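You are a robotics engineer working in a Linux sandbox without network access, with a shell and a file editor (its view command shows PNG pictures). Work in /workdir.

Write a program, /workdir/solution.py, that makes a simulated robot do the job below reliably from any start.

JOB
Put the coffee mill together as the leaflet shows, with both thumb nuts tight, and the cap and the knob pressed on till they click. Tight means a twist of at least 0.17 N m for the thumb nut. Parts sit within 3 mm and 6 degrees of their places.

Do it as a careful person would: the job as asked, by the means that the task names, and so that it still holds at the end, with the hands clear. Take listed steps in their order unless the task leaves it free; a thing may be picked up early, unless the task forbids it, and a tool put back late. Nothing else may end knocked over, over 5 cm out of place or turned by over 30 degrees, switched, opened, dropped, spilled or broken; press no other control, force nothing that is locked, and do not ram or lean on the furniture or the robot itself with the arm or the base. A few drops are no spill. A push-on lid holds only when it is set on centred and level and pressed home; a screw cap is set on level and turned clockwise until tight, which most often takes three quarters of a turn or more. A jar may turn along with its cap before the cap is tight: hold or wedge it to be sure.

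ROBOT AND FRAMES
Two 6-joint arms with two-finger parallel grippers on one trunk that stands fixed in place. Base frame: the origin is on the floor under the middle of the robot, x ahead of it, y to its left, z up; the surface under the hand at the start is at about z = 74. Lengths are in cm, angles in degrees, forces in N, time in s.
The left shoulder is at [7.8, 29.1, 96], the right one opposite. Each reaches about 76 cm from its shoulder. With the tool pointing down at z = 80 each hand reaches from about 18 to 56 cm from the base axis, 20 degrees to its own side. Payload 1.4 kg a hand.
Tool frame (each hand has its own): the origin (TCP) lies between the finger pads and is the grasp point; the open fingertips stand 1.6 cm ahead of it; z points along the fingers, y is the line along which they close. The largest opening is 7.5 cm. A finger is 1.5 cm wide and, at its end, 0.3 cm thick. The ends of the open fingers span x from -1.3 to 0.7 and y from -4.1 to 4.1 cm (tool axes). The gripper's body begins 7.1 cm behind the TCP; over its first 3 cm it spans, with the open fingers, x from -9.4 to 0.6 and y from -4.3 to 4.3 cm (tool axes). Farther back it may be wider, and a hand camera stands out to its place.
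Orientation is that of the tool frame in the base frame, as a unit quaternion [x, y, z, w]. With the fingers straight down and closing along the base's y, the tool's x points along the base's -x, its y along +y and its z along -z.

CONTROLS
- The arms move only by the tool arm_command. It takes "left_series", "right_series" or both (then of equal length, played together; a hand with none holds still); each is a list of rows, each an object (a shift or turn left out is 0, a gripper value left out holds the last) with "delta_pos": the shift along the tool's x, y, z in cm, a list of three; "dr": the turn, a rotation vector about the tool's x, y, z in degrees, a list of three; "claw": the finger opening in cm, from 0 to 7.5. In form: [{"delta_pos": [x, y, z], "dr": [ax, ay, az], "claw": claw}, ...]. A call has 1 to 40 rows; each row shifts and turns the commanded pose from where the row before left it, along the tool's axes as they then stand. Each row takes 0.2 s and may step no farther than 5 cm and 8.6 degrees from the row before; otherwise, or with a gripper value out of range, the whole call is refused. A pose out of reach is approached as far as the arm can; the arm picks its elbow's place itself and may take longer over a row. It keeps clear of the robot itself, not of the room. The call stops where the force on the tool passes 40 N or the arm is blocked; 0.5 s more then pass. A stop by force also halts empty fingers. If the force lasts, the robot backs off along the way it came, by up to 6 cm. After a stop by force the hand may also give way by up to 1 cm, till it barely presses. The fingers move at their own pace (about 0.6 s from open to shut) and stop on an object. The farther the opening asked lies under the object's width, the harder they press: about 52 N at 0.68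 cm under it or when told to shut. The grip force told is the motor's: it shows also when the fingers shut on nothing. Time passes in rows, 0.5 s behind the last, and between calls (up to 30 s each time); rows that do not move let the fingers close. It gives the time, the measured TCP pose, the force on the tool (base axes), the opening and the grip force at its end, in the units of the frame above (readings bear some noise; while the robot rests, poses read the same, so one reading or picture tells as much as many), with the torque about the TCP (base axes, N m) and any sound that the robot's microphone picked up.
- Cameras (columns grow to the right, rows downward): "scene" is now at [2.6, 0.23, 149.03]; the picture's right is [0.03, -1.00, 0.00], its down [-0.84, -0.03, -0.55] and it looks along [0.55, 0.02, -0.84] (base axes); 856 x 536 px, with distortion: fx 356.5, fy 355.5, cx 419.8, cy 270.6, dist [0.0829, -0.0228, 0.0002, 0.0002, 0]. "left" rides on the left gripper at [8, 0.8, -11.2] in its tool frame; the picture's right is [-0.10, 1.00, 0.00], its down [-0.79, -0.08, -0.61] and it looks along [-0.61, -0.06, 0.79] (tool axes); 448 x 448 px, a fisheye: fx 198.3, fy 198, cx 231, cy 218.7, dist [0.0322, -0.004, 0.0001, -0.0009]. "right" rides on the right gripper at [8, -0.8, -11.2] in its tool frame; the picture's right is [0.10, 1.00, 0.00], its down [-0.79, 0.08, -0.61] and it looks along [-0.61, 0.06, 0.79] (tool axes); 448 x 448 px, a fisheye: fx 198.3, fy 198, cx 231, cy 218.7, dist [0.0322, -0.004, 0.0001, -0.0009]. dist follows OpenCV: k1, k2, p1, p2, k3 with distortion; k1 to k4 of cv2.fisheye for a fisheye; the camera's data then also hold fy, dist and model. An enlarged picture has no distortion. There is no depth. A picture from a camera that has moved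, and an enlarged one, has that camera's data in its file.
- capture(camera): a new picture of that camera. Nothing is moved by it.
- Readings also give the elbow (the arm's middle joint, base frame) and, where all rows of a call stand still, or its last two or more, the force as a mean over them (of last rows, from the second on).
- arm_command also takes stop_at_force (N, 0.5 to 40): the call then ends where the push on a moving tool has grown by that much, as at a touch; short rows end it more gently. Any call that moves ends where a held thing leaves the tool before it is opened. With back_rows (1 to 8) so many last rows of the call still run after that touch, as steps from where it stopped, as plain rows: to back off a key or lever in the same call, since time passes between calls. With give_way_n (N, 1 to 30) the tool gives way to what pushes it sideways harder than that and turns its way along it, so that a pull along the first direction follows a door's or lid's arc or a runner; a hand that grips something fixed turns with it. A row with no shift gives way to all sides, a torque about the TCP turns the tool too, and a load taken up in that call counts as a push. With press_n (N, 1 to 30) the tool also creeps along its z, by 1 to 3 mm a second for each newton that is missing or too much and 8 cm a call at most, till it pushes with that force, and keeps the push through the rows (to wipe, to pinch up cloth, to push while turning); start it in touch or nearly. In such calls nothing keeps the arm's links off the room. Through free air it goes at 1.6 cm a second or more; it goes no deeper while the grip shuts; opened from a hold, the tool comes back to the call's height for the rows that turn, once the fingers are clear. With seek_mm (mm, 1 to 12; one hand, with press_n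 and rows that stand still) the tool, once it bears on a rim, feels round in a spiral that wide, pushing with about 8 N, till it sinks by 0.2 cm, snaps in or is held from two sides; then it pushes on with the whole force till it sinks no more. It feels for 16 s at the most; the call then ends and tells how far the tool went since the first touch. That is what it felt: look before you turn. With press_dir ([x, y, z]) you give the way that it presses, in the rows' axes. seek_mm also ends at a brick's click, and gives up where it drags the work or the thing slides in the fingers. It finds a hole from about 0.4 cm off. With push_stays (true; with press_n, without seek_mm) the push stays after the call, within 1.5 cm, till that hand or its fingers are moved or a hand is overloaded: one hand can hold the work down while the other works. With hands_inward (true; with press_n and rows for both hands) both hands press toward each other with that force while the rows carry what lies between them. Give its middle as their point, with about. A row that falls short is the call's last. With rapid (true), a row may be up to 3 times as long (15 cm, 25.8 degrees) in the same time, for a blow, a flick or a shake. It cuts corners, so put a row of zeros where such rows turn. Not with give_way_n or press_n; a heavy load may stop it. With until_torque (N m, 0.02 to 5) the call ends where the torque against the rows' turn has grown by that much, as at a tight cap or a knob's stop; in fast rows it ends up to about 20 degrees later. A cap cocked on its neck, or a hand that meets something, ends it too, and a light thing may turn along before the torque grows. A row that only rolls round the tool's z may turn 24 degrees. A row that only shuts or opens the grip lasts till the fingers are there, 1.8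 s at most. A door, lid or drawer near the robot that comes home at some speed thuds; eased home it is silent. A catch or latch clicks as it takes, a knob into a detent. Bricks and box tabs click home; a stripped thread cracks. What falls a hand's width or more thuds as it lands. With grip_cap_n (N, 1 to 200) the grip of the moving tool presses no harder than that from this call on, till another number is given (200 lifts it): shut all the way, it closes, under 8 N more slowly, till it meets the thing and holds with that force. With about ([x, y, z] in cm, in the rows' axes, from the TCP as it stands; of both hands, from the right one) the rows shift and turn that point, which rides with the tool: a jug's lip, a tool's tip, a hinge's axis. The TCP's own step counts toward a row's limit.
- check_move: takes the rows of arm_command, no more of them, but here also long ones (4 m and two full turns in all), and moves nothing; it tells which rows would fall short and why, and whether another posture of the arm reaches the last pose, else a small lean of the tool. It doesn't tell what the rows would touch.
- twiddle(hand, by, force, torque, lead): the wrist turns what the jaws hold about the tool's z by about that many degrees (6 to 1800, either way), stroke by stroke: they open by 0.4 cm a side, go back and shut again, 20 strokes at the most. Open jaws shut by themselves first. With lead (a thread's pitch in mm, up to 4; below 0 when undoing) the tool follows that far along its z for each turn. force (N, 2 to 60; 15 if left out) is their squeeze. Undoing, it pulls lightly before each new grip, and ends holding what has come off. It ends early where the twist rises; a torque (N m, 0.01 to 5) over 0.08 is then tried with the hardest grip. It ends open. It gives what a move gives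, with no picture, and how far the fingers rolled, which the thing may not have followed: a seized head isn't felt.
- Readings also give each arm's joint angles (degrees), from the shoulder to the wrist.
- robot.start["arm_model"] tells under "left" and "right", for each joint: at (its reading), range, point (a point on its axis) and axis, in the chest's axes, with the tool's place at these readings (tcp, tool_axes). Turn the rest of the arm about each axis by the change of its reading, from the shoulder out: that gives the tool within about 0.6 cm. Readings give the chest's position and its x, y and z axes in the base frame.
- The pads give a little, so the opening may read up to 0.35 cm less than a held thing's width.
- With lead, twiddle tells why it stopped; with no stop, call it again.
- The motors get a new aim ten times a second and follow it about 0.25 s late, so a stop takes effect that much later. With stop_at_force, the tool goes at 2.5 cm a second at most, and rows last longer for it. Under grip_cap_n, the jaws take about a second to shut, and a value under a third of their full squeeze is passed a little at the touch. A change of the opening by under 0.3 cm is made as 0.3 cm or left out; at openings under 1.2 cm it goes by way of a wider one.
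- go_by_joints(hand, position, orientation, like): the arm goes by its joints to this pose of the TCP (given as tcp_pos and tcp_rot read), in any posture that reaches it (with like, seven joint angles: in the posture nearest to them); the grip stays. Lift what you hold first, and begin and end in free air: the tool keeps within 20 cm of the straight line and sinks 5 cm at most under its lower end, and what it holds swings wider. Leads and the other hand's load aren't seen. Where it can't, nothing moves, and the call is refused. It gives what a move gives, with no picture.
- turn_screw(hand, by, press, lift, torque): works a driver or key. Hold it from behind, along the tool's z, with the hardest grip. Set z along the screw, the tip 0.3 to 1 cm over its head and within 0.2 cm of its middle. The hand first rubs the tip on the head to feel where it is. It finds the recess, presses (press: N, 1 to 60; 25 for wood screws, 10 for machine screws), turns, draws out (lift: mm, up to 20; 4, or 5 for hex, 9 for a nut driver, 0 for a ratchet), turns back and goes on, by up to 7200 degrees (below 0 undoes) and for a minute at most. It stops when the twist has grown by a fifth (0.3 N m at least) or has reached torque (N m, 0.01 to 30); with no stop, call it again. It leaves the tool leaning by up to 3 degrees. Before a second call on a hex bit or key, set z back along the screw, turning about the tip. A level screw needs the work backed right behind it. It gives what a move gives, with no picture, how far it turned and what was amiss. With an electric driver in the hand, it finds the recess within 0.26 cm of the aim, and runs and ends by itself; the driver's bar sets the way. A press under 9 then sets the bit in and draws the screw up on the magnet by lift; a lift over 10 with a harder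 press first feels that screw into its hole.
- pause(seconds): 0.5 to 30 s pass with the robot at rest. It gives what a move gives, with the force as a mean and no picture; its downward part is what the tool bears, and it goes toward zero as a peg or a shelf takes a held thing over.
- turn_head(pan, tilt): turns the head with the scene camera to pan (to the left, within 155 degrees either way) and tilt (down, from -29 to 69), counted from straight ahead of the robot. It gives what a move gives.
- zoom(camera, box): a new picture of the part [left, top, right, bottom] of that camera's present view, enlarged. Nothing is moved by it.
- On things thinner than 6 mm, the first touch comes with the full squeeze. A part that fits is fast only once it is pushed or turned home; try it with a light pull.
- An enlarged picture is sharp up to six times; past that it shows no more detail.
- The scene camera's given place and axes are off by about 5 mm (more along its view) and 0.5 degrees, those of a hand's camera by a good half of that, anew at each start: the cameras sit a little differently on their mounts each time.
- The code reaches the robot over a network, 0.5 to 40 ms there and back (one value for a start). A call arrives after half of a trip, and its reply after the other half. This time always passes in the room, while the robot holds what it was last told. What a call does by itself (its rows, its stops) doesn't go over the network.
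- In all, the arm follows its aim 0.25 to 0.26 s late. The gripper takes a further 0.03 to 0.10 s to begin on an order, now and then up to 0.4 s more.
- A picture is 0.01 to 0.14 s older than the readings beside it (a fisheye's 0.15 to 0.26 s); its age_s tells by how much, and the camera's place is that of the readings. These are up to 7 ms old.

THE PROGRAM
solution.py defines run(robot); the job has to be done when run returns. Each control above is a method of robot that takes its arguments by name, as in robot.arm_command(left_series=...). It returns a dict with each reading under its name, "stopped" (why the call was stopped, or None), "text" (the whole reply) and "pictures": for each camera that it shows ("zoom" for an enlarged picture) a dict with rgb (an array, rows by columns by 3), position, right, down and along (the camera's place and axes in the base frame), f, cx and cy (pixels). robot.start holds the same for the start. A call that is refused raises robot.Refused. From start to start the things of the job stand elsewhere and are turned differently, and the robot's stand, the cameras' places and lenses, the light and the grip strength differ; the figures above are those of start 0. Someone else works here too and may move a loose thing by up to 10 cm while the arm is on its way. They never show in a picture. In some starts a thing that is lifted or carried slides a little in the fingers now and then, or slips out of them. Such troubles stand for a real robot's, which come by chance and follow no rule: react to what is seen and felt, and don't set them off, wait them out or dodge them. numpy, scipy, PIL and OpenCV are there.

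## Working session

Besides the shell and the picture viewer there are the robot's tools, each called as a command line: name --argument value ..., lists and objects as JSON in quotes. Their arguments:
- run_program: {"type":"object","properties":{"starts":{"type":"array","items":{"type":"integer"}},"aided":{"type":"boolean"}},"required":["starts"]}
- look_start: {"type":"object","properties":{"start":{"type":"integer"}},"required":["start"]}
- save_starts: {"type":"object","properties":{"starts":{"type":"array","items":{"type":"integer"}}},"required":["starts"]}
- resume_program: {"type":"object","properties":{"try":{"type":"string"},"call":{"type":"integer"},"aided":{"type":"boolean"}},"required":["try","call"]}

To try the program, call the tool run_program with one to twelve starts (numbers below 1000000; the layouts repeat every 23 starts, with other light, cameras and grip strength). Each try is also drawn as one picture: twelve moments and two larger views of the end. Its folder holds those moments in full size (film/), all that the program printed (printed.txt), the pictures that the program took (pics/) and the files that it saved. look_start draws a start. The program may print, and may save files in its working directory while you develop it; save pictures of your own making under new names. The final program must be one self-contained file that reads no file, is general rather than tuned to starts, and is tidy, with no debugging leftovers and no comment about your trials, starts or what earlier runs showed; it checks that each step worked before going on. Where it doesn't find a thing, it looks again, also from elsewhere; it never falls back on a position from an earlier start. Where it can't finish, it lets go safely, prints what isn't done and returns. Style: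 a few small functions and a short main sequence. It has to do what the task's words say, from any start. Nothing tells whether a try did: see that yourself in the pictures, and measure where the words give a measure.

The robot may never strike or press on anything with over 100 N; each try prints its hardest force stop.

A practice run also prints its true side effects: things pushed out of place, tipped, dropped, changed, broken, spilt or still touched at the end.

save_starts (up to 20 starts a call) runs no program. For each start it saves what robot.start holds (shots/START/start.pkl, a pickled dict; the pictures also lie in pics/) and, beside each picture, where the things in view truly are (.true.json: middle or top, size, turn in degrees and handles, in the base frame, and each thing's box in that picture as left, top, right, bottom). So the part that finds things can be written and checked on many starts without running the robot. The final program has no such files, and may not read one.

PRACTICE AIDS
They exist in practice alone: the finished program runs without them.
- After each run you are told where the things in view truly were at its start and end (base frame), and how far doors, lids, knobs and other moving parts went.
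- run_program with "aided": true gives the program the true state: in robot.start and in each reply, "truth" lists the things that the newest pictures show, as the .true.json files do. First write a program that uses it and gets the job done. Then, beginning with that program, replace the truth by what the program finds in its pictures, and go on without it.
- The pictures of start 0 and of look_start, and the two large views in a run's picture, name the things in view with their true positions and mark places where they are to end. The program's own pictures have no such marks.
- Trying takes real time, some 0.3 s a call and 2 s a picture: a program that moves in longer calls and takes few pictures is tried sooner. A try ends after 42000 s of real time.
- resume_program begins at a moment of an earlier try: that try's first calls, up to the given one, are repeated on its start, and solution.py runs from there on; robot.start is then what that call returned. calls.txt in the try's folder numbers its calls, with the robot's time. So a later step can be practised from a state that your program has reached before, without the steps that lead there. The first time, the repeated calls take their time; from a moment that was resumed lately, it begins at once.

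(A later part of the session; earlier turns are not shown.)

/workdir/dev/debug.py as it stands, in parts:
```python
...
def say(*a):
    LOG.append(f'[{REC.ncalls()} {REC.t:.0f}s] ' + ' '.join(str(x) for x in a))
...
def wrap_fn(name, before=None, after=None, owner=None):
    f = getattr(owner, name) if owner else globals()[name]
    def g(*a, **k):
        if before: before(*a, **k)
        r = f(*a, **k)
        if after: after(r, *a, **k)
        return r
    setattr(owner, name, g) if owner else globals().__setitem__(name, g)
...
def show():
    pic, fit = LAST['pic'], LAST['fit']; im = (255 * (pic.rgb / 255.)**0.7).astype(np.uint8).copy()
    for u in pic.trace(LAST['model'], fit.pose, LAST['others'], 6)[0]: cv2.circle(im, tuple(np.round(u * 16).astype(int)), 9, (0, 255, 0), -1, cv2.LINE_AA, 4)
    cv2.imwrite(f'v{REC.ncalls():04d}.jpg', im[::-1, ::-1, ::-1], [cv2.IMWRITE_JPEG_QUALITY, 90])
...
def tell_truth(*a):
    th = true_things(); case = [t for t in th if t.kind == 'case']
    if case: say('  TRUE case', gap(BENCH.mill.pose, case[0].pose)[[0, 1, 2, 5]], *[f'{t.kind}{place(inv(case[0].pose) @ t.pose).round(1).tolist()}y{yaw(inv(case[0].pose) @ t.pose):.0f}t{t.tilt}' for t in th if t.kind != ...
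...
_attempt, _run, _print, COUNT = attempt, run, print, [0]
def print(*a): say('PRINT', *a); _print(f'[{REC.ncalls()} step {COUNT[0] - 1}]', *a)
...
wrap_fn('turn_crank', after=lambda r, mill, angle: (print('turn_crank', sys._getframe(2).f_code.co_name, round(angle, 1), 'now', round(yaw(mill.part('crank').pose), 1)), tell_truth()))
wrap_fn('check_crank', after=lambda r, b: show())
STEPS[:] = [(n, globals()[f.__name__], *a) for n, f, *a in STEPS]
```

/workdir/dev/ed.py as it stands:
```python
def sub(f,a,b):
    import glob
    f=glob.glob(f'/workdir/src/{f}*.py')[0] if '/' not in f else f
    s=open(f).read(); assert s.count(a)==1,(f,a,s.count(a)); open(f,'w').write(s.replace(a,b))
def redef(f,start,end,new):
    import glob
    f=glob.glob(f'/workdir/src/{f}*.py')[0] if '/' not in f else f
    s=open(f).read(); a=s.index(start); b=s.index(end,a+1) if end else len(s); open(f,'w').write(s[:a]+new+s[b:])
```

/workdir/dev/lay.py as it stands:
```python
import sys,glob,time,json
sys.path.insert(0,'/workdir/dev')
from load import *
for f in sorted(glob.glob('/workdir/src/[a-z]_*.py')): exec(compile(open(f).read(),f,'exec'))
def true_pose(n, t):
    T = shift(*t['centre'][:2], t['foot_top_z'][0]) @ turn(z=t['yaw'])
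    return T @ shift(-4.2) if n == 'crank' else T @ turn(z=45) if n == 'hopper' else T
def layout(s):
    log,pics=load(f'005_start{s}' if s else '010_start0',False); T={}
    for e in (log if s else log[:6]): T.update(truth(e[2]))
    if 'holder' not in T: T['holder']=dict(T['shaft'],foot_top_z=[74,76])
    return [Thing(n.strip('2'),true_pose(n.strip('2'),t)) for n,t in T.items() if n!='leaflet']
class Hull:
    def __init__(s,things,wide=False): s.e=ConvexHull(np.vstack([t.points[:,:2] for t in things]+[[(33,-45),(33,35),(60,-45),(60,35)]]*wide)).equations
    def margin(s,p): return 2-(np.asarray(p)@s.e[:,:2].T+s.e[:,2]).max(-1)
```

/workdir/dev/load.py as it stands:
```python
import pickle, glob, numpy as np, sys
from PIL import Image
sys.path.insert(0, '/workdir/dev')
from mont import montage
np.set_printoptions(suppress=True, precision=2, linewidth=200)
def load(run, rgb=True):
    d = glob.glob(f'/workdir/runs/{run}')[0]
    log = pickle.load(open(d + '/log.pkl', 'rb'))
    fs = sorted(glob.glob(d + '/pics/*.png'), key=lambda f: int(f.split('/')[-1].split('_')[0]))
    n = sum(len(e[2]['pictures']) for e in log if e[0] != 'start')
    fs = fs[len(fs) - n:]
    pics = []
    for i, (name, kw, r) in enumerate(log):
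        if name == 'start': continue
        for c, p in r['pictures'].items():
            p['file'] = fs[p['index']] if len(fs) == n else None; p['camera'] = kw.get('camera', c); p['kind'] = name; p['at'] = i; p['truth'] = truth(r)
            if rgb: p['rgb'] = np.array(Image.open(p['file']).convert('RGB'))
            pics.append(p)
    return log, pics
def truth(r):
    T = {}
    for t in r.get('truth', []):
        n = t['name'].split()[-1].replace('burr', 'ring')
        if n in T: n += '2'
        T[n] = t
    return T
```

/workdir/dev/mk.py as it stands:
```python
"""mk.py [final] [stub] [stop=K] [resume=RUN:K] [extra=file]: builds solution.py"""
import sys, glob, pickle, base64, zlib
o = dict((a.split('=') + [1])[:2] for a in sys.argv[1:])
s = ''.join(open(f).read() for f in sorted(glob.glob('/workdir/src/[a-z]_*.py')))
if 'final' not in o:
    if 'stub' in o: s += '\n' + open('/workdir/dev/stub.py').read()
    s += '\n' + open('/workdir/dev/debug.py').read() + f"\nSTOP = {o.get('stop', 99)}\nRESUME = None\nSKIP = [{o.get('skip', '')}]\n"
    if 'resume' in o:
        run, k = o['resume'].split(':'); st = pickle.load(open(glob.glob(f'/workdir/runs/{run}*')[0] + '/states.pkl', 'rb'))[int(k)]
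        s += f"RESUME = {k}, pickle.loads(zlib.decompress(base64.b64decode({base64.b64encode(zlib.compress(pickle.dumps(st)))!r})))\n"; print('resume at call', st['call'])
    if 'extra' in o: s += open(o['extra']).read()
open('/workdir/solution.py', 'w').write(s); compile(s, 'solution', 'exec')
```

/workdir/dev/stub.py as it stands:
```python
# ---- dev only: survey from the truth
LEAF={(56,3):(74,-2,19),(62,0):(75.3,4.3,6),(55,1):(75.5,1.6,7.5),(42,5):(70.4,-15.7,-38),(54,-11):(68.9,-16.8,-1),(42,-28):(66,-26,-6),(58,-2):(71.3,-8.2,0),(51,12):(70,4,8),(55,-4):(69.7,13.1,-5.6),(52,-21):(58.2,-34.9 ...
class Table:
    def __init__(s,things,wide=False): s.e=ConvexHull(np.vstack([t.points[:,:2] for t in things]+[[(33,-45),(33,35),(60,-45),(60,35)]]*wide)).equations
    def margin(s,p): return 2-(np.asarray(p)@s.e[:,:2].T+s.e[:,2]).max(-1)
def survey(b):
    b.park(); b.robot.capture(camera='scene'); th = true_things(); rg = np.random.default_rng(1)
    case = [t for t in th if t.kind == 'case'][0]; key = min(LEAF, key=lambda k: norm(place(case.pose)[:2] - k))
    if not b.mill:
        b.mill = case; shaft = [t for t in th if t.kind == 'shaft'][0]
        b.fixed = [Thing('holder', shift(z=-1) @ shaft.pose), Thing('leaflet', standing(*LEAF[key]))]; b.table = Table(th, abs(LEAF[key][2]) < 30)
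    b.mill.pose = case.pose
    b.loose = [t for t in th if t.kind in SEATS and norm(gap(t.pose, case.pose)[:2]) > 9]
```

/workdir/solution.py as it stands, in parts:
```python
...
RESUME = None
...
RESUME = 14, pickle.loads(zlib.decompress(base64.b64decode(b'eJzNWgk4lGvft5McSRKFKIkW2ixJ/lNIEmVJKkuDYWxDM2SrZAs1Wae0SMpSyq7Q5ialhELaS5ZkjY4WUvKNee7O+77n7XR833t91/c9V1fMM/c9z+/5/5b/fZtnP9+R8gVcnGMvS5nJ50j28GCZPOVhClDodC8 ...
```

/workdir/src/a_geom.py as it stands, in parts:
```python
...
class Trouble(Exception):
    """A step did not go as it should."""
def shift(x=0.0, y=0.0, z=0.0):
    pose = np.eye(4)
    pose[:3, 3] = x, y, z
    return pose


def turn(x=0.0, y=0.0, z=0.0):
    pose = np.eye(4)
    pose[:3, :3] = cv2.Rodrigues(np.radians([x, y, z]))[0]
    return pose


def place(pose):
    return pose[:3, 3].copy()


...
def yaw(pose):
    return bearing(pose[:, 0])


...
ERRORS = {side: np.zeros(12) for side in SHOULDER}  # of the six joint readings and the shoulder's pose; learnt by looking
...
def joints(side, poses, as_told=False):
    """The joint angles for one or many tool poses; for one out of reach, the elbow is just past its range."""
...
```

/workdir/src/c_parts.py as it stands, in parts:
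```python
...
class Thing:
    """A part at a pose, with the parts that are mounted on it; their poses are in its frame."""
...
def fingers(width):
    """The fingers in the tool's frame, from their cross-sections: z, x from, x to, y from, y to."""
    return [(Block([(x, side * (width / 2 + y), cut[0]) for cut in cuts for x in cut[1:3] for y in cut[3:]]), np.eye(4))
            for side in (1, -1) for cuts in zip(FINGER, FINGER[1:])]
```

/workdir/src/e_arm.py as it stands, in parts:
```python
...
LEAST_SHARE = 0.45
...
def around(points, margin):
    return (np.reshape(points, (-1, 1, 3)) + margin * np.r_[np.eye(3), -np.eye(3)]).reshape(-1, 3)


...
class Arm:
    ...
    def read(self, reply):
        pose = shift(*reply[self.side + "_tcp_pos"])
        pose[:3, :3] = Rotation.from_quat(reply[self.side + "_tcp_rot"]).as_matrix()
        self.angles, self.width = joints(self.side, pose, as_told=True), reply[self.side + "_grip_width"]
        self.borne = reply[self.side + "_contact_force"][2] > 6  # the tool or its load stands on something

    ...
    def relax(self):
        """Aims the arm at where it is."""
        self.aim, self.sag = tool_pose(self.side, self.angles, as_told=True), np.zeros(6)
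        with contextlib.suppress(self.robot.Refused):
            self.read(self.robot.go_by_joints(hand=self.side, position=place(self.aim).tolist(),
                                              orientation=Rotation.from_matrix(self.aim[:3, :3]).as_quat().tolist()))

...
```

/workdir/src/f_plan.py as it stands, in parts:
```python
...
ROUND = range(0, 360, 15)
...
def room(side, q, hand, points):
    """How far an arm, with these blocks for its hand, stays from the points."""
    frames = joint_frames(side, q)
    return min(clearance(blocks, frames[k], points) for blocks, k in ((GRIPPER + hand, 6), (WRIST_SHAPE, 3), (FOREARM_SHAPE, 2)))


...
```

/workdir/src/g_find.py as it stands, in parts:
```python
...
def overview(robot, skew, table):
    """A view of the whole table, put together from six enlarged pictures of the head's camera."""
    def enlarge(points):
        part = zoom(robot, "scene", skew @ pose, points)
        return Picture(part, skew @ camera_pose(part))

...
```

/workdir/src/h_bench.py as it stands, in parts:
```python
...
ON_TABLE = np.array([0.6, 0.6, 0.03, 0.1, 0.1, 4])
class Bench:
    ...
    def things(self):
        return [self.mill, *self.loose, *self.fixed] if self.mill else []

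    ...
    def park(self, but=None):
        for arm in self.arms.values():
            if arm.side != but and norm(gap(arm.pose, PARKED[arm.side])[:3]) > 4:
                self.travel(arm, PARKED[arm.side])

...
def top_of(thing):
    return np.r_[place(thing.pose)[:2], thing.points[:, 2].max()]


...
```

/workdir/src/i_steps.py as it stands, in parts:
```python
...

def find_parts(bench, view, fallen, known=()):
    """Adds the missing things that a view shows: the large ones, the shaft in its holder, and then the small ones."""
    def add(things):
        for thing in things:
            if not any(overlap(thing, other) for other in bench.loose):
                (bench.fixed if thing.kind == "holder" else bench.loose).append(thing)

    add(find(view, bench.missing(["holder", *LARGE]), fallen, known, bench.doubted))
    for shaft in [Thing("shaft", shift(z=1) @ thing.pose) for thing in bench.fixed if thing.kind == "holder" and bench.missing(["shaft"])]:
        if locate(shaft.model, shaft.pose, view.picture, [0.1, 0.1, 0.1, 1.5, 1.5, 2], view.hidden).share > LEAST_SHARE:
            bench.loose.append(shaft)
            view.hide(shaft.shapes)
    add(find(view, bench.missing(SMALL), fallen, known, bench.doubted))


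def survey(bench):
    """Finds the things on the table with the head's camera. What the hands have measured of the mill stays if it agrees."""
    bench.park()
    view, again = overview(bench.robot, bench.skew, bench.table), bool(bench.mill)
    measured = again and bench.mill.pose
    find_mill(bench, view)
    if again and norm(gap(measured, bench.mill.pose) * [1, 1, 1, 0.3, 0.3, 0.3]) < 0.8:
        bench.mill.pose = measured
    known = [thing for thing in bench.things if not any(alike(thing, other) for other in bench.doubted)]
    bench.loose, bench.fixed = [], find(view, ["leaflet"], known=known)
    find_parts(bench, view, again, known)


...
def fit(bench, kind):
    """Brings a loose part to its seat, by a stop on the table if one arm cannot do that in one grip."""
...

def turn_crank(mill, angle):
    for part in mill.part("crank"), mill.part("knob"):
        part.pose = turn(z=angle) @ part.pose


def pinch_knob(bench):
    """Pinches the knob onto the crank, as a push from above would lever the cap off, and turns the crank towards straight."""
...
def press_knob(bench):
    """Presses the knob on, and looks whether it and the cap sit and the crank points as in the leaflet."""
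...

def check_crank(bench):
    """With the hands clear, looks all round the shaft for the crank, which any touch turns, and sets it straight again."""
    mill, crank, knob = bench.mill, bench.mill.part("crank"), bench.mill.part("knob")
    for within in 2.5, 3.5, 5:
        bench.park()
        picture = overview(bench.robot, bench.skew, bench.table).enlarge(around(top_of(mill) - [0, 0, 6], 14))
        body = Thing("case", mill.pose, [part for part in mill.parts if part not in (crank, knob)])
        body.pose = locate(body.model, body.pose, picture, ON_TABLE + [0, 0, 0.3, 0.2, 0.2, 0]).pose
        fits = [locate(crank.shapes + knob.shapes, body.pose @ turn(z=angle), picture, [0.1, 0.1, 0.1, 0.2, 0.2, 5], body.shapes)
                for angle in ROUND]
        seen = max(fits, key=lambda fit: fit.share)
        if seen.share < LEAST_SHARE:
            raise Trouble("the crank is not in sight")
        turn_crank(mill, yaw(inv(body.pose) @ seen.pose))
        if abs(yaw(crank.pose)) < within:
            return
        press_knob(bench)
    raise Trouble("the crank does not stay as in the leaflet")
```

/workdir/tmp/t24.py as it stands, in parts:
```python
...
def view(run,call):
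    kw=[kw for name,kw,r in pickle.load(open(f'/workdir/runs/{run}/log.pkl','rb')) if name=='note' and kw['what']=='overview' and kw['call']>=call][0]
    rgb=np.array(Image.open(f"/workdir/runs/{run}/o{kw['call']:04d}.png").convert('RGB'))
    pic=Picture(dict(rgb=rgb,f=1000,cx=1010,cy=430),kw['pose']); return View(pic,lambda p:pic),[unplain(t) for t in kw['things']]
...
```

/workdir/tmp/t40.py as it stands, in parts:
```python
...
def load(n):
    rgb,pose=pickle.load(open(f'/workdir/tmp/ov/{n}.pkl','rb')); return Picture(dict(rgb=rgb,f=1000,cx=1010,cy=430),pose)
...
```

View /workdir/runs/066_start614/film.png

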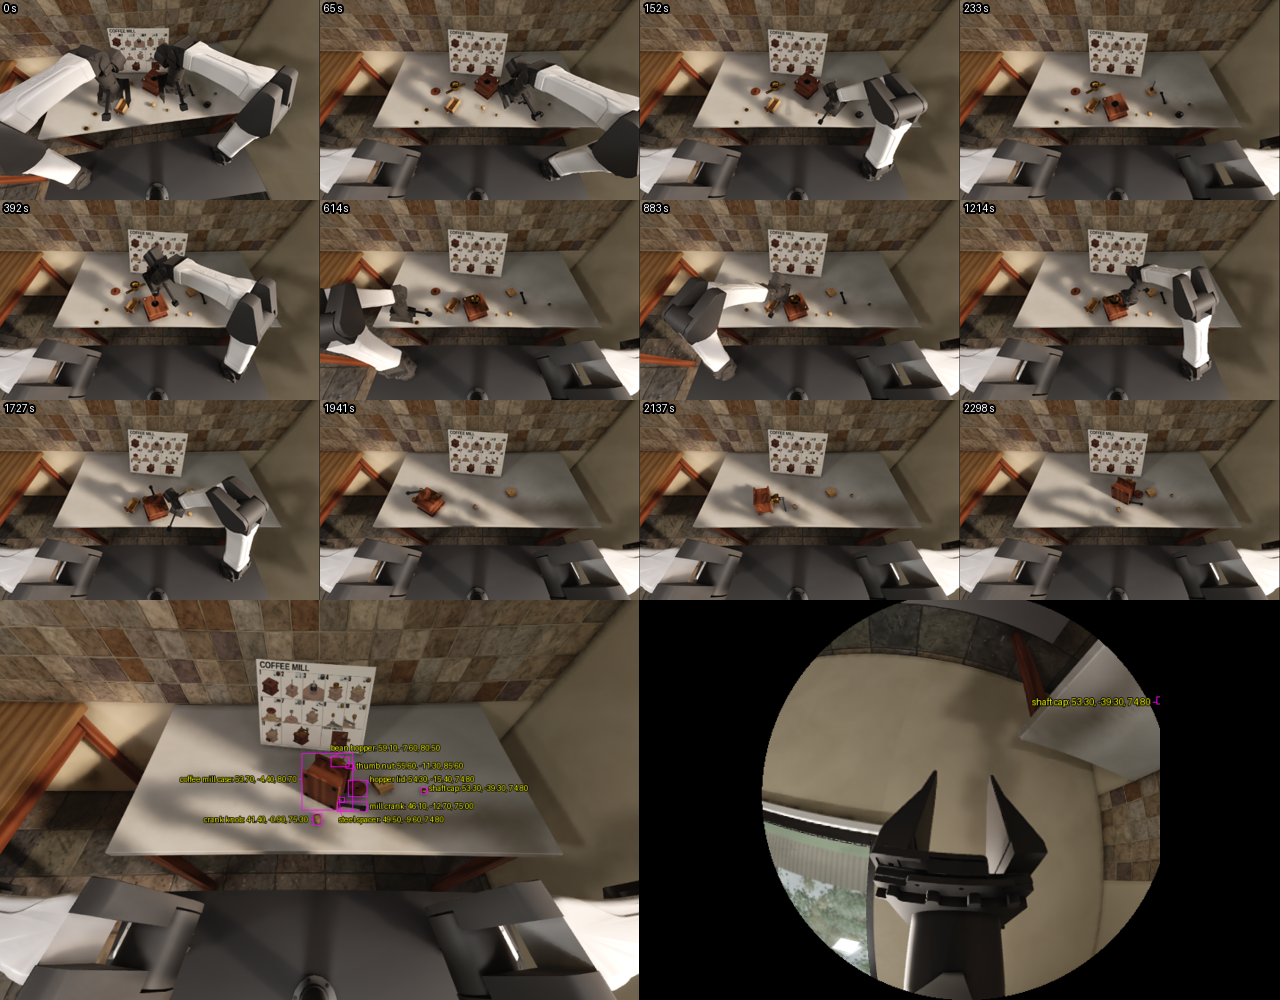

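```bash
cd /workdir; python - <<'E'
import sys; sys.path.insert(0,'/workdir/dev')
from lay import *
def unplain(t): return Thing(t[0], t[1], [unplain(p) for p in t[2]])
L=pickle.load(open('runs/066_start614/log.pkl','rb'))
n=0;last=None
for name,kw,r in L:
    if name not in('note','start'): n+=1
    if 'truth' in r and n<84:
        T={t['name']:t for t in r['truth']}
        if 'mill crank' in T and 'coffee mill case' in T:
            k=(T['mill crank']['centre'],T['mill crank']['yaw'],T['coffee mill case']['centre'],T['coffee mill case']['yaw'])
            if k!=last: print(n,name,k); last=k
    if name=='note' and kw['what']=='overview' and n==81: things=[unplain(t) for t in kw['things']]
    if name=='note' and kw['what']=='see' and kw['side']=='left' and n<81: ERRORS['left']=kw['errors']
    if n==73 and name=='arm_command': r0=r
    if n==82 and name=='arm_command': rows=kw['left_series']
mill=things[0]; print(place(mill.pose),yaw(mill.pose),[ (p.kind,round(yaw(p.pose))) for p in mill.parts])
pose=shift(*r0['left_tcp_pos']); pose[:3,:3]=Rotation.from_quat(r0['left_tcp_rot']).as_matrix()
for i,row in enumerate(rows):
    if 'delta_pos' in row: pose=pose@shift(*row['delta_pos'])@turn(*row['dr'])
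    q=joints('left',pose,as_told=True)
    if i%2==0: print(i,place(pose).round(),round(room('left',q,fingers(4.3),mill.points),1),end=' | ')
E
```

```text
0 start ([45.1, 2.7, 91.4], 19.0, [41.2, 1.4, 79.7], 19.0)
1 arm_command ([45.1, 34.1, 91.4], 52.0, [42.7, 30.7, 79.7], 38.0)
2 go_by_joints ([45.1, 34.1, 91.4], 52.0, [42.6, 30.7, 79.7], 38.0)
3 arm_command ([44.7, 35.9, 91.4], 97.0, [45.3, 31.7, 79.7], 58.0)
82 arm_command ([39.9, 5.1, 77.6], 168.0, [44.7, 16.4, 80.7], -97.0)
[45.48 31.86 73.65] 58.19110588631546 [('shaft', 0), ('ring', 90), ('hopper', 45), ('nut', 0), ('nut', 0), ('lid', -60), ('spacer', 90), ('crank', 0), ('cap', 45)]
0 [ 11.  49. 101.] 3.0 | 2 [ 12.  50. 101.] 3.0 | 4 [15. 53. 98.] 3.0 | 6 [20. 53. 95.] 3.0 | 8 [25. 52. 92.] 3.0 | 10 [30. 51. 88.] 3.0 | 12 [35. 48. 86.] 3.0 | 14 [40. 45. 86.] 3.0 | 16 [43. 44. 87.] 3.0 | 18 [43. 42. 89.] 3.0 | 20 [41. 37. 92.] 2.7 | 22 [39. 32. 92.] 2.5 | 24 [40. 27. 94.] 3.0 | 26 [42. 23. 93.] 3.0 | 28 [44. 21. 94.] 3.0 | 30 [47. 18. 93.] 2.5 | 32 [48. 14. 91.] 3.0 | 34 [47.  9. 88.] 3.0 | 36 [45.  4. 85.] 3.0 | 38 [45.  3. 83.] 3.0 | 
```

```bash
cd /workdir; python - <<'E'
import sys; sys.path.insert(0,'dev')
from ed import *
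sub('i_steps','''def turn_crank(mill, angle):
    for part in mill.part("crank"), mill.part("knob"):
        part.pose = turn(z=angle) @ part.pose


''','')
sub('i_steps','''def find_parts(bench, view, fallen, known=()):''','''def turning(mill):
    return [part for part in mill.parts if part.kind in ("crank", "knob")]


def turn_crank(mill, angle):
    for part in turning(mill):
        part.pose = turn(z=angle) @ part.pose


def find_crank(mill, view, least=0):
    """Looks all round the shaft for the crank, which any touch turns, and notes a turn of so many degrees or more."""
    picture = view.enlarge(around(top_of(mill) - [0, 0, 6], 14))
    body = Thing("case", mill.pose, [part for part in mill.parts if part not in turning(mill)])
    body.pose = locate(body.model, body.pose, picture, ON_TABLE + [0, 0, 0.3, 0.2, 0.2, 0]).pose
    model = [shape for part in turning(mill) for shape in part.shapes]
    seen = max((locate(model, body.pose @ turn(z=angle), picture, [0.1, 0.1, 0.1, 0.2, 0.2, 5], body.shapes) for angle in ROUND),
               key=lambda fit: fit.share)
    if seen.share < LEAST_SHARE:
        raise Trouble("the crank is not in sight")
    if abs(yaw(inv(body.pose) @ seen.pose)) >= least:
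        turn_crank(mill, yaw(inv(body.pose) @ seen.pose))


def find_parts(bench, view, fallen, known=()):''')
sub('i_steps','''        bench.mill.pose = measured
''','''        bench.mill.pose = measured
    if turning(bench.mill):
        with contextlib.suppress(Trouble):
            find_crank(bench.mill, view, 2.5)
''')
redef('i_steps','def check_crank',None,'''def check_crank(bench):
    """With the hands clear, looks whether the crank still points as in the leaflet, and sets it straight again."""
    for within in 2.5, 3.5, 5:
        bench.park()
        find_crank(bench.mill, overview(bench.robot, bench.skew, bench.table))
        if abs(yaw(bench.mill.part("crank").pose)) < within:
            return
        press_knob(bench)
    raise Trouble("the crank does not stay as in the leaflet")


''')
sub('dev/debug.py',"wrap_fn('check_crank', after=lambda r, b: show())","""_find_crank = find_crank
def find_crank(mill, view, least=0):
    global locate
    old, fits = locate, []
    def locate(*a, **k): fits.append(old(*a, **k)); return fits[-1]
    try: _find_crank(mill, view, least)
    finally:
        locate = old; best = sorted(fits[1:], key=lambda f: -f.share)
        say('  find_crank', [(round(yaw(inv(fits[0].pose) @ f.pose), 1), round(f.share, 2)) for f in best[:4]], 'now', round(yaw(mill.part('crank').pose), 1)); tell_truth()""")
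E
cat > tmp/x_aim.py <<'E'

_attempt2 = _attempt
def _attempt(bench, *step):
    if RESUME and COUNT[0] - 1 == RESUME[0]:
        for a in bench.arms.values():
            a.read(REC.start); a.relax()
    return _attempt2(bench, *step)
E
tail -5 src/i_steps.py; head -3 src/j_main.py; python dev/mk.py resume=065_start614:14 extra=tmp/x_aim.py; sed -n 739,746p runs/066_start614/calls.txt
```

```text
            return
        press_knob(bench)
    raise Trouble("the crank does not stay as in the leaflet")


# ---------------------------------------------------------------- the job

STEPS = [
resume at call 728
739 1838.8 s arm_command
740 1838.8 s zoom
741 1839.1 s zoom
742 1844.4 s arm_command
743 1845.2 s go_by_joints
744 1853.0 s arm_command
745 1854.0 s turn_head
746 1854.0 s capture
```

resume_program --try "065_start614" --call 741 --aided true

```text
start 614: the program ran to its end; ended at 2302 s after 194 calls; force stops 0; side effects: none; picture: runs/067_start614/film.png
truly, at the start (base frame, cm): coffee mill case middle [59.0, -6.8, 79.7], turned 49.0 degrees; burr shaft middle [56.7, -25.0, 81.7], turned -66.0 degrees; ring burr middle [37.7, -40.0, 75.4], turned -133.0 degrees; bean hopper middle [60.4, 16.6, 76.3], turned -101.0 degrees; hopper lid middle [57.2, 31.3, 74.8], turned 2.0 degrees; steel spacer middle [46.1, -49.4, 74.5], turned 49.0 degrees; mill crank middle [51.4, -33.0, 75.0], turned -174.0 degrees; grounds drawer middle [43.8, 17.2, 76.2], turned -118.0 degrees; thumb nut middle [41.4, 34.3, 74.7], turned 102.0 degrees; thumb nut middle [32.4, 38.4, 74.7], turned -73.0 degrees; shaft cap middle [37.6, -12.7, 74.9], turned -9.0 degrees; crank knob middle [42.4, -3.9, 75.7], turned 49.0 degrees; shaft holder middle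 [56.7, -25.0, 75.0], turned -66.0 degrees
truly, at the end (base frame, cm): coffee mill case middle [41.2, 1.4, 79.7], turned 19.0 degrees; bean hopper middle [41.1, 1.4, 86.0], turned -160.0 degrees; hopper lid middle [41.1, 1.4, 88.7], turned -39.0 degrees; steel spacer middle [41.1, 1.4, 90.1], turned 154.0 degrees; mill crank middle [45.2, 2.8, 91.4], turned 18.0 degrees; grounds drawer middle [41.9, -0.7, 77.4], turned 19.0 degrees; thumb nut middle [38.2, -5.0, 84.8], turned 5.0 degrees; thumb nut middle [44.3, 7.8, 84.8], turned -30.0 degrees; shaft cap middle [41.1, 1.4, 92.8], turned 53.0 degrees; crank knob middle [49.0, 4.1, 92.6], turned 131.0 degrees
[742 step 14] closer knob [43.4, -23.2, 75.7] tilt 180 axis -66 share 0.93
[770 step 14] closer knob [43.4, -23.0, 75.5] tilt 71 axis -58 share 0.84
[798 step 15] Trouble: the right arm finds no free way
[922 step 18] turn_crank find_crank 0.3 now -0.7
real 714 cpu 109 MB 370 feels 1
```

```bash
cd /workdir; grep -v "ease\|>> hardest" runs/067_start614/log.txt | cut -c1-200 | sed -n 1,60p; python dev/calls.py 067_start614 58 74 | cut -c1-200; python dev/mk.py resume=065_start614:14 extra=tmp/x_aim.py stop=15
```

```text
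[728 1839s] STEP 14 the knob
[741 1852s]   find_crank [(np.float64(-0.5), 0.78), (np.float64(-0.5), 0.78), (np.float64(-0.5), 0.76), (np.float64(90.5), 0.25)] now -0.4
[741 1852s]   TRUE case [-0.27 -0.09  0.03  0.05] hopper[-0.1, 0.0, 9.7]y-134t0 lid[-0.1, 0.0, 13.9]y-58t0 spacer[-0.1, 0.0, 15.6]y135t0 crank[-0.1, -0.0, 16.0]y-0t4 nut[-4.9, -5.1, 10.1]y-14t0 nut[5.
[742 1852s] PRINT closer knob [43.4, -23.2, 75.7] tilt 180 axis -66 share 0.93
[742 1852s] SURVEY case(41.5,1.5,19) drawer(43.8,17.2,-118) knob(43.4,-23.2 LYING -66) leaflet(74.6,1.3,-4) holder(55.9,-25.3,24) missing []
[742 1852s] pick right knob [ 43.43 -23.16  77.44] lean 28 w 2.9 q [ 27.00  45.00 107.00  31.00  26.00 -96.00]
[745 1884s]   watch r knob 0.87 [-0.02  0.31 -0.06  0.66  0.12 -1.02] [0.2, 0.1, -0.2, -4.8, 2.1, 3.3, -2.1, 0.1, 0.4, 0.1, 0.3, 0.0]
[747 1888s]   watch r knob 0.83 [ 0.01 -0.11 -0.06  0.05 -0.33  0.48] [0.2, 0.1, -0.2, -4.9, 2.1, 3.3, -2.1, 0.1, 0.4, 0.1, 0.3, 0.0]
[749 1894s]     grip (0,) 2.74
[751 1896s]   see_load r knob 0.80 [ 0.03 -0.00 -0.02 -0.28 -0.02  0.00] 
[751 1896s] put down [ 43.17 -22.57  76.25] 120
[754 1912s]   see_load r knob 0.79 [-0.03  0.01 -0.01 -0.35 -0.50  0.78] 
[769 1931s]   find_crank [(np.float64(-0.5), 0.76), (np.float64(-0.5), 0.76), (np.float64(-0.4), 0.75), (np.float64(90.6), 0.25)] now -0.4
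[769 1931s]   TRUE case [-0.27 -0.09  0.03  0.05] hopper[-0.1, 0.0, 9.7]y-134t0 lid[-0.1, 0.0, 13.9]y-58t0 spacer[-0.1, 0.0, 15.6]y135t0 crank[-0.1, -0.0, 16.0]y-0t4 nut[-4.9, -5.1, 10.1]y-14t0 nut[5.
[770 1931s] PRINT closer knob [43.4, -23.0, 75.5] tilt 71 axis -58 share 0.84
[770 1931s] SURVEY case(41.5,1.5,19) drawer(43.8,17.2,-118) knob(42.4,-21.5 LYING -58) leaflet(74.6,1.3,-4) holder(55.9,-25.3,24) missing []
[770 1931s] pick right knob [ 42.40 -21.54  74.73] lean 15 w 2.9 q [ -2.00  55.00  79.00  59.00 -14.00  52.00]
[772 1955s]   watch r knob 0.89 [-0.20  0.34 -0.01  0.65  0.42  0.11] [0.3, 0.0, -0.1, -4.9, 2.1, 3.3, -2.1, 0.1, 0.4, 0.1, 0.3, 0.0]
[774 1959s]   watch r knob 0.89 [ 0.06 -0.13 -0.09  0.59  0.38 -0.28] [0.3, 0.0, -0.2, -4.8, 2.1, 3.3, -2.1, 0.1, 0.4, 0.1, 0.3, 0.0]
[776 1964s]     grip (0,) 2.74
[778 1966s]   see_load r knob 0.87 [-0.02 -0.03 -0.01  0.51  0.33  0.02] 
[781 1978s]   watch r case 0.77 [ 0.08  0.23  0.09  0.32 -0.18 -0.06] [0.3, 0.0, -0.2, -4.8, 2.1, 3.4, -2.1, 0.1, 0.5, 0.1, 0.3, 0.0]
[782 1978s]   see_load r knob 0.88 [ 0.00 -0.00  0.00 -0.05 -0.09  0.01] 
[785 1984s]   see_load r knob 0.87 [-0.00  0.00 -0.00  0.03  0.05 -0.00] 
[786 1984s]   watch r case 0.73 [-0.05  0.02  0.03 -0.01  0.15  0.07] [0.3, 0.0, -0.1, -4.8, 2.1, 3.3, -2.1, 0.1, 0.5, 0.1, 0.3, 0.0]
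[787 1984s]   check_seated r crank 0.75 [ 0.00  0.01  0.06  0.71 -0.68 -0.69] 
[787 1984s]   TRUE case [-0.29 -0.19  0.02  0.00] hopper[-0.1, 0.0, 9.7]y-134t0 lid[-0.1, 0.0, 13.9]y-58t0 spacer[-0.1, 0.0, 15.6]y135t0 crank[-0.1, -0.0, 16.0]y-0t4 nut[-4.9, -5.1, 10.1]y-14t0 nut[5.
[796 2003s]   check_seated r knob 0.85 [ 0.10 -0.01 -0.12 -0.62 -0.63  0.99] 
[796 2003s]   TRUE case [-0.29 -0.19  0.02  0.00] hopper[-0.1, 0.0, 9.7]y-134t0 lid[-0.1, 0.0, 13.9]y-58t0 spacer[-0.1, 0.0, 15.6]y135t2 crank[-0.1, 0.1, 15.9]y-0t5 nut[-4.9, -5.1, 10.1]y-14t0 nut[5.0
[796 2003s] STEP 15 pressing it on
[798 2008s]   watch r case 0.74 [ 0.07 -0.12 -0.31 -0.45  0.74  0.15] [0.3, 0.0, -0.1, -4.8, 2.1, 3.3, -2.1, 0.1, 0.4, 0.1, 0.3, 0.0]
[798 2008s] PRINT Trouble: the right arm finds no free way
[808 2018s]   find_crank [(np.float64(1.0), 0.78), (np.float64(1.1), 0.77), (np.float64(1.1), 0.77), (np.float64(81.6), 0.23)] now -1.1
[808 2018s]   TRUE case [-0.45 -0.15  0.06 -0.10] hopper[-0.1, 0.0, 9.7]y-134t0 lid[-0.1, 0.0, 13.9]y-58t0 spacer[-0.1, 0.0, 15.6]y135t2 crank[-0.1, 0.1, 15.9]y-0t5 nut[-4.9, -5.1, 10.1]y-14t0 nut[5.0
[808 2018s] SURVEY case(41.6,1.6,19) drawer(43.8,17.2,-118) leaflet(74.6,1.3,-4) holder(55.9,-25.3,24) missing []
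[810 2039s]   watch r case 0.75 [-0.13 -0.26 -0.07 -1.44  0.23  0.38] [0.3, -0.0, 0.0, -5.2, 2.1, 3.3, -2.1, 0.0, 0.5, 0.1, 0.2, 0.0]
[812 2042s]   watch r case 0.71 [-0.20 -0.15  0.12 -0.31  0.34 -0.31] [0.3, -0.1, 0.1, -5.2, 2.1, 3.3, -2.1, 0.0, 0.5, 0.2, 0.2, 0.0]
[815 2055s]     grip (0, 6) 4.42
[816 2056s]     grip (0, 12) 4.42
[817 2057s]   >> heard: snap
[817 2057s]     grip (0, 18) 4.3
[818 2058s]     grip (7.2,) 7.2
[821 2068s]   watch r case 0.80 [-0.01 -0.09  0.03  0.03 -0.23  0.05] [0.3, -0.1, -0.1, -5.0, 2.1, 3.2, -2.1, 0.0, 0.4, 0.2, 0.2, 0.0]
[822 2068s]   check_seated r crank 0.91 [-0.02 -0.05  0.28  0.39  0.84  0.36] 
[822 2068s]   TRUE case [-0.31 -0.16  0.03 -0.18] hopper[-0.1, 0.0, 9.7]y-134t0 lid[-0.1, 0.0, 13.9]y-58t0 spacer[-0.1, 0.0, 15.6]y135t1 crank[-0.1, -0.0, 15.9]y-0t5 nut[-4.9, -5.1, 10.1]y-14t0 nut[5.
[823 2068s]   check_seated r knob 0.92 [-0.05  0.05 -0.16 -2.14  3.93 -0.04] 
[823 2068s]   TRUE case [-0.31 -0.16  0.03 -0.18] hopper[-0.1, 0.0, 9.7]y-134t0 lid[-0.1, 0.0, 13.9]y-58t0 spacer[-0.1, 0.0, 15.6]y135t1 crank[-0.1, -0.0, 15.9]y-0t5 nut[-4.9, -5.1, 10.1]y-14t0 nut[5.
[824 2068s]   check_seated r cap 0.86 [-0.16 -0.13  0.19  0.85  0.15 -0.00] 
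[824 2068s]   TRUE case [-0.31 -0.16  0.03 -0.18] hopper[-0.1, 0.0, 9.7]y-134t0 lid[-0.1, 0.0, 13.9]y-58t0 spacer[-0.1, 0.0, 15.6]y135t1 crank[-0.1, -0.0, 15.9]y-0t5 nut[-4.9, -5.1, 10.1]y-14t0 nut[5.
[824 2068s] STEP 16 the drawer
[834 2076s]   find_crank [(np.float64(0.9), 0.69), (np.float64(0.9), 0.69), (np.float64(0.9), 0.69), (np.float64(-177.1), 0.22)] now -1.0
[834 2076s]   TRUE case [-0.31 -0.16  0.03 -0.18] hopper[-0.1, 0.0, 9.7]y-134t0 lid[-0.1, 0.0, 13.9]y-58t0 spacer[-0.1, 0.0, 15.6]y135t1 crank[-0.1, -0.0, 15.9]y-0t5 nut[-4.9, -5.1, 10.1]y-14t0 nut[5.
[834 2076s] SURVEY case(41.5,1.6,19) drawer(43.8,17.2,-118) leaflet(74.6,1.3,-4) holder(55.9,-25.3,24) missing []
[834 2076s] pick left drawer [43.81 17.21 74.00] lean 35 w 6.29 q [-14.00  26.00 135.00 -10.00   9.00  12.00]
[836 2097s]   watch l drawer 0.77 [ 0.05  0.05 -0.08  0.42  0.78 -0.51] [-0.0, 0.2, 0.4, -5.5, -0.7, -1.1, -1.9, -0.1, 0.5, 0.3, -0.3, -0.0]
[838 2101s]   watch l drawer 0.78 [ 0.01  0.04 -0.00  0.01  0.31  0.15] [-0.0, 0.3, 0.3, -5.6, -0.7, -1.1, -2.0, -0.0, 0.5, 0.3, -0.3, -0.0]
[840 2107s]     grip (0,) 6.32
[842 2109s]   see_load l drawer 0.65 [-0.06  0.03 -0.05 -0.28 -0.01  0.16] 
[842 2109s] put down [47.00 21.00 74.00] -60
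[844 2115s]   see_load l drawer 0.75 [-0.01  0.05 -0.00  0.51  0.57  0.18] 
58 watch case 0.73 [41.4, 1.6, 74.0] 19 [-0.0, 0.0, 0.0, -0.0, 0.1, 0.1]
59 check_seated crank 0.75 [41.5, 1.6, 90.7] 18 [0.0, 0.0, 0.1, 0.7, -0.7, -0.7]
60 r 10 [49.5, 2.8, 94.1] [-4, -3, -1] 2.74 
61 r 9 [49.6, 2.7, 93.9] [0, 0, 0] 2.74 
62 r 9 [49.5, 2.7, 94.0] [0, 0, 0] 2.74 
63 r 9 [49.6, 2.6, 94.0] [3, 2, 1] 2.74 
64 r 11 [49.6, 2.7, 93.4] [-1, -1, 1] 2.74 
65 r 11 [49.6, 2.8, 92.7] [-1, 1, -2] 2.74 
66 r 3 [49.6, 2.8, 92.6] [0, 0, 0] 3.74 
67 r 5 [49.5, 2.6, 95.0] [-1, 0, -1] 3.74 
68 check_seated knob 0.85 [49.4, 4.1, 91.1] 35 [0.1, -0.0, -0.1, -0.6, -0.6, 1.0]
69 r 23 [48.6, -0.3, 101.1] [0, 0, 0] 7.23 
70 watch case 0.74 [41.6, 1.5, 73.7] 19 [0.1, -0.1, -0.3, -0.5, 0.7, 0.2]
71 r 34 [11.5, -49.1, 100.2] [0, 0, 0] 7.23 
resume at call 728
```

resume_program --try "066_start614" --call 744 --aided true

```text
start 614: the program ran to its end; ended at 2098 s after 118 calls; force stops 1, the hardest at 50 N; side effects: mill drawer on the floor; picture: runs/068_start614/film.png
truly, at the start (base frame, cm): coffee mill case middle [59.0, -6.8, 79.7], turned 49.0 degrees; burr shaft middle [56.7, -25.0, 81.7], turned -66.0 degrees; ring burr middle [37.7, -40.0, 75.4], turned -133.0 degrees; bean hopper middle [60.4, 16.6, 76.3], turned -101.0 degrees; hopper lid middle [57.2, 31.3, 74.8], turned 2.0 degrees; steel spacer middle [46.1, -49.4, 74.5], turned 49.0 degrees; mill crank middle [51.4, -33.0, 75.0], turned -174.0 degrees; grounds drawer middle [43.8, 17.2, 76.2], turned -118.0 degrees; thumb nut middle [41.4, 34.3, 74.7], turned 102.0 degrees; thumb nut middle [32.4, 38.4, 74.7], turned -73.0 degrees; shaft cap middle [37.6, -12.7, 74.9], turned -9.0 degrees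; crank knob middle [42.4, -3.9, 75.7], turned 49.0 degrees; shaft holder middle [56.7, -25.0, 75.0], turned -66.0 degrees
truly, at the end (base frame, cm): coffee mill case middle [45.3, 31.7, 79.7], turned 58.0 degrees; bean hopper middle [45.2, 31.7, 86.0], turned -122.0 degrees; hopper lid middle [45.2, 31.7, 88.7], turned -2.0 degrees; steel spacer middle [45.2, 31.7, 90.1], turned -156.0 degrees; mill crank middle [44.5, 35.9, 91.4], turned 99.0 degrees; thumb nut middle [46.9, 24.8, 84.8], turned 44.0 degrees; thumb nut middle [43.7, 38.6, 84.8], turned 9.0 degrees; shaft cap middle [45.2, 31.7, 92.8], turned 130.0 degrees; crank knob middle [43.8, 40.0, 92.7], turned 108.0 degrees
[739 step 14] turn_crank find_crank 39.1 now 38.7
[740 step 14] closer knob [43.4, -23.2, 75.7] tilt 180 axis -63 share 0.93
[767 step 14] closer knob [43.7, 1.3, 75.5] tilt 71 axis 58 share 0.88
[791 step 15] Trouble: no arm gets at the mill
[801 step 15] turn_crank find_crank 2.5 now 43.3
[801 step 15] Trouble: no arm gets at the mill
[810 step 15] Trouble: no arm gets at the mill
[819 step 15] Trouble: no arm gets at the mill
[828 step 15] Trouble: no arm gets at the mill
[837 step 15] Trouble: no arm gets at the mill
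[846 step 15] Trouble: no arm gets at the mill
[846 step 15] Not done: pressing it on, the drawer, shutting it, checking the crank
real 398 cpu 145 MB 352 feels 0
```

```bash
cd /workdir; cp -r src old/src_v17; python dev/mk.py final; cp solution.py old/solution_069.py; python - <<'E'
import ast,re,collections
s=open('/workdir/solution.py').read(); t=ast.parse(s)
names=collections.Counter(re.findall(r'[A-Za-z_]\w*',s))
defs=[n.name for n in ast.walk(t) if isinstance(n,(ast.FunctionDef,ast.ClassDef))]
for n in t.body:
    if isinstance(n,ast.Assign): defs+=[x.id for x in ast.walk(n.targets[0]) if isinstance(x,ast.Name)]
    if isinstance(n,(ast.Import,ast.ImportFrom)): defs+=[(a.asname or a.name) for a in n.names]
print('unused',[d for d in defs if names[d]<2]); print(len(s.splitlines()),max(map(len,s.splitlines())))
print([l for l in s.splitlines() if 'open(' in l or 'truth' in l or 'print(' in l])
E
cd dev; timeout 500 python fake.py '[9]' '[0]' 2>&1 | tail -5; cd ..; cmp solution.py old/solution_069.py && echo same
```

```text
unused []
2119 147
['            print("Trouble:", trouble)', '            print("Not done:", ", ".join(name for name, *_ in STEPS[k:]))']
9 0 [50. -4.] -130 Rring> Rhopper> Llid> Rdrawer*> Rslide Rshaft Rring Rhopper Lnut Rnut Llid Rspacer Rcrank Rcap> Rcap Rknob Rdrawer | sim 1472 calls 522 pics 141 cpu 74 MB 142 []
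same
```

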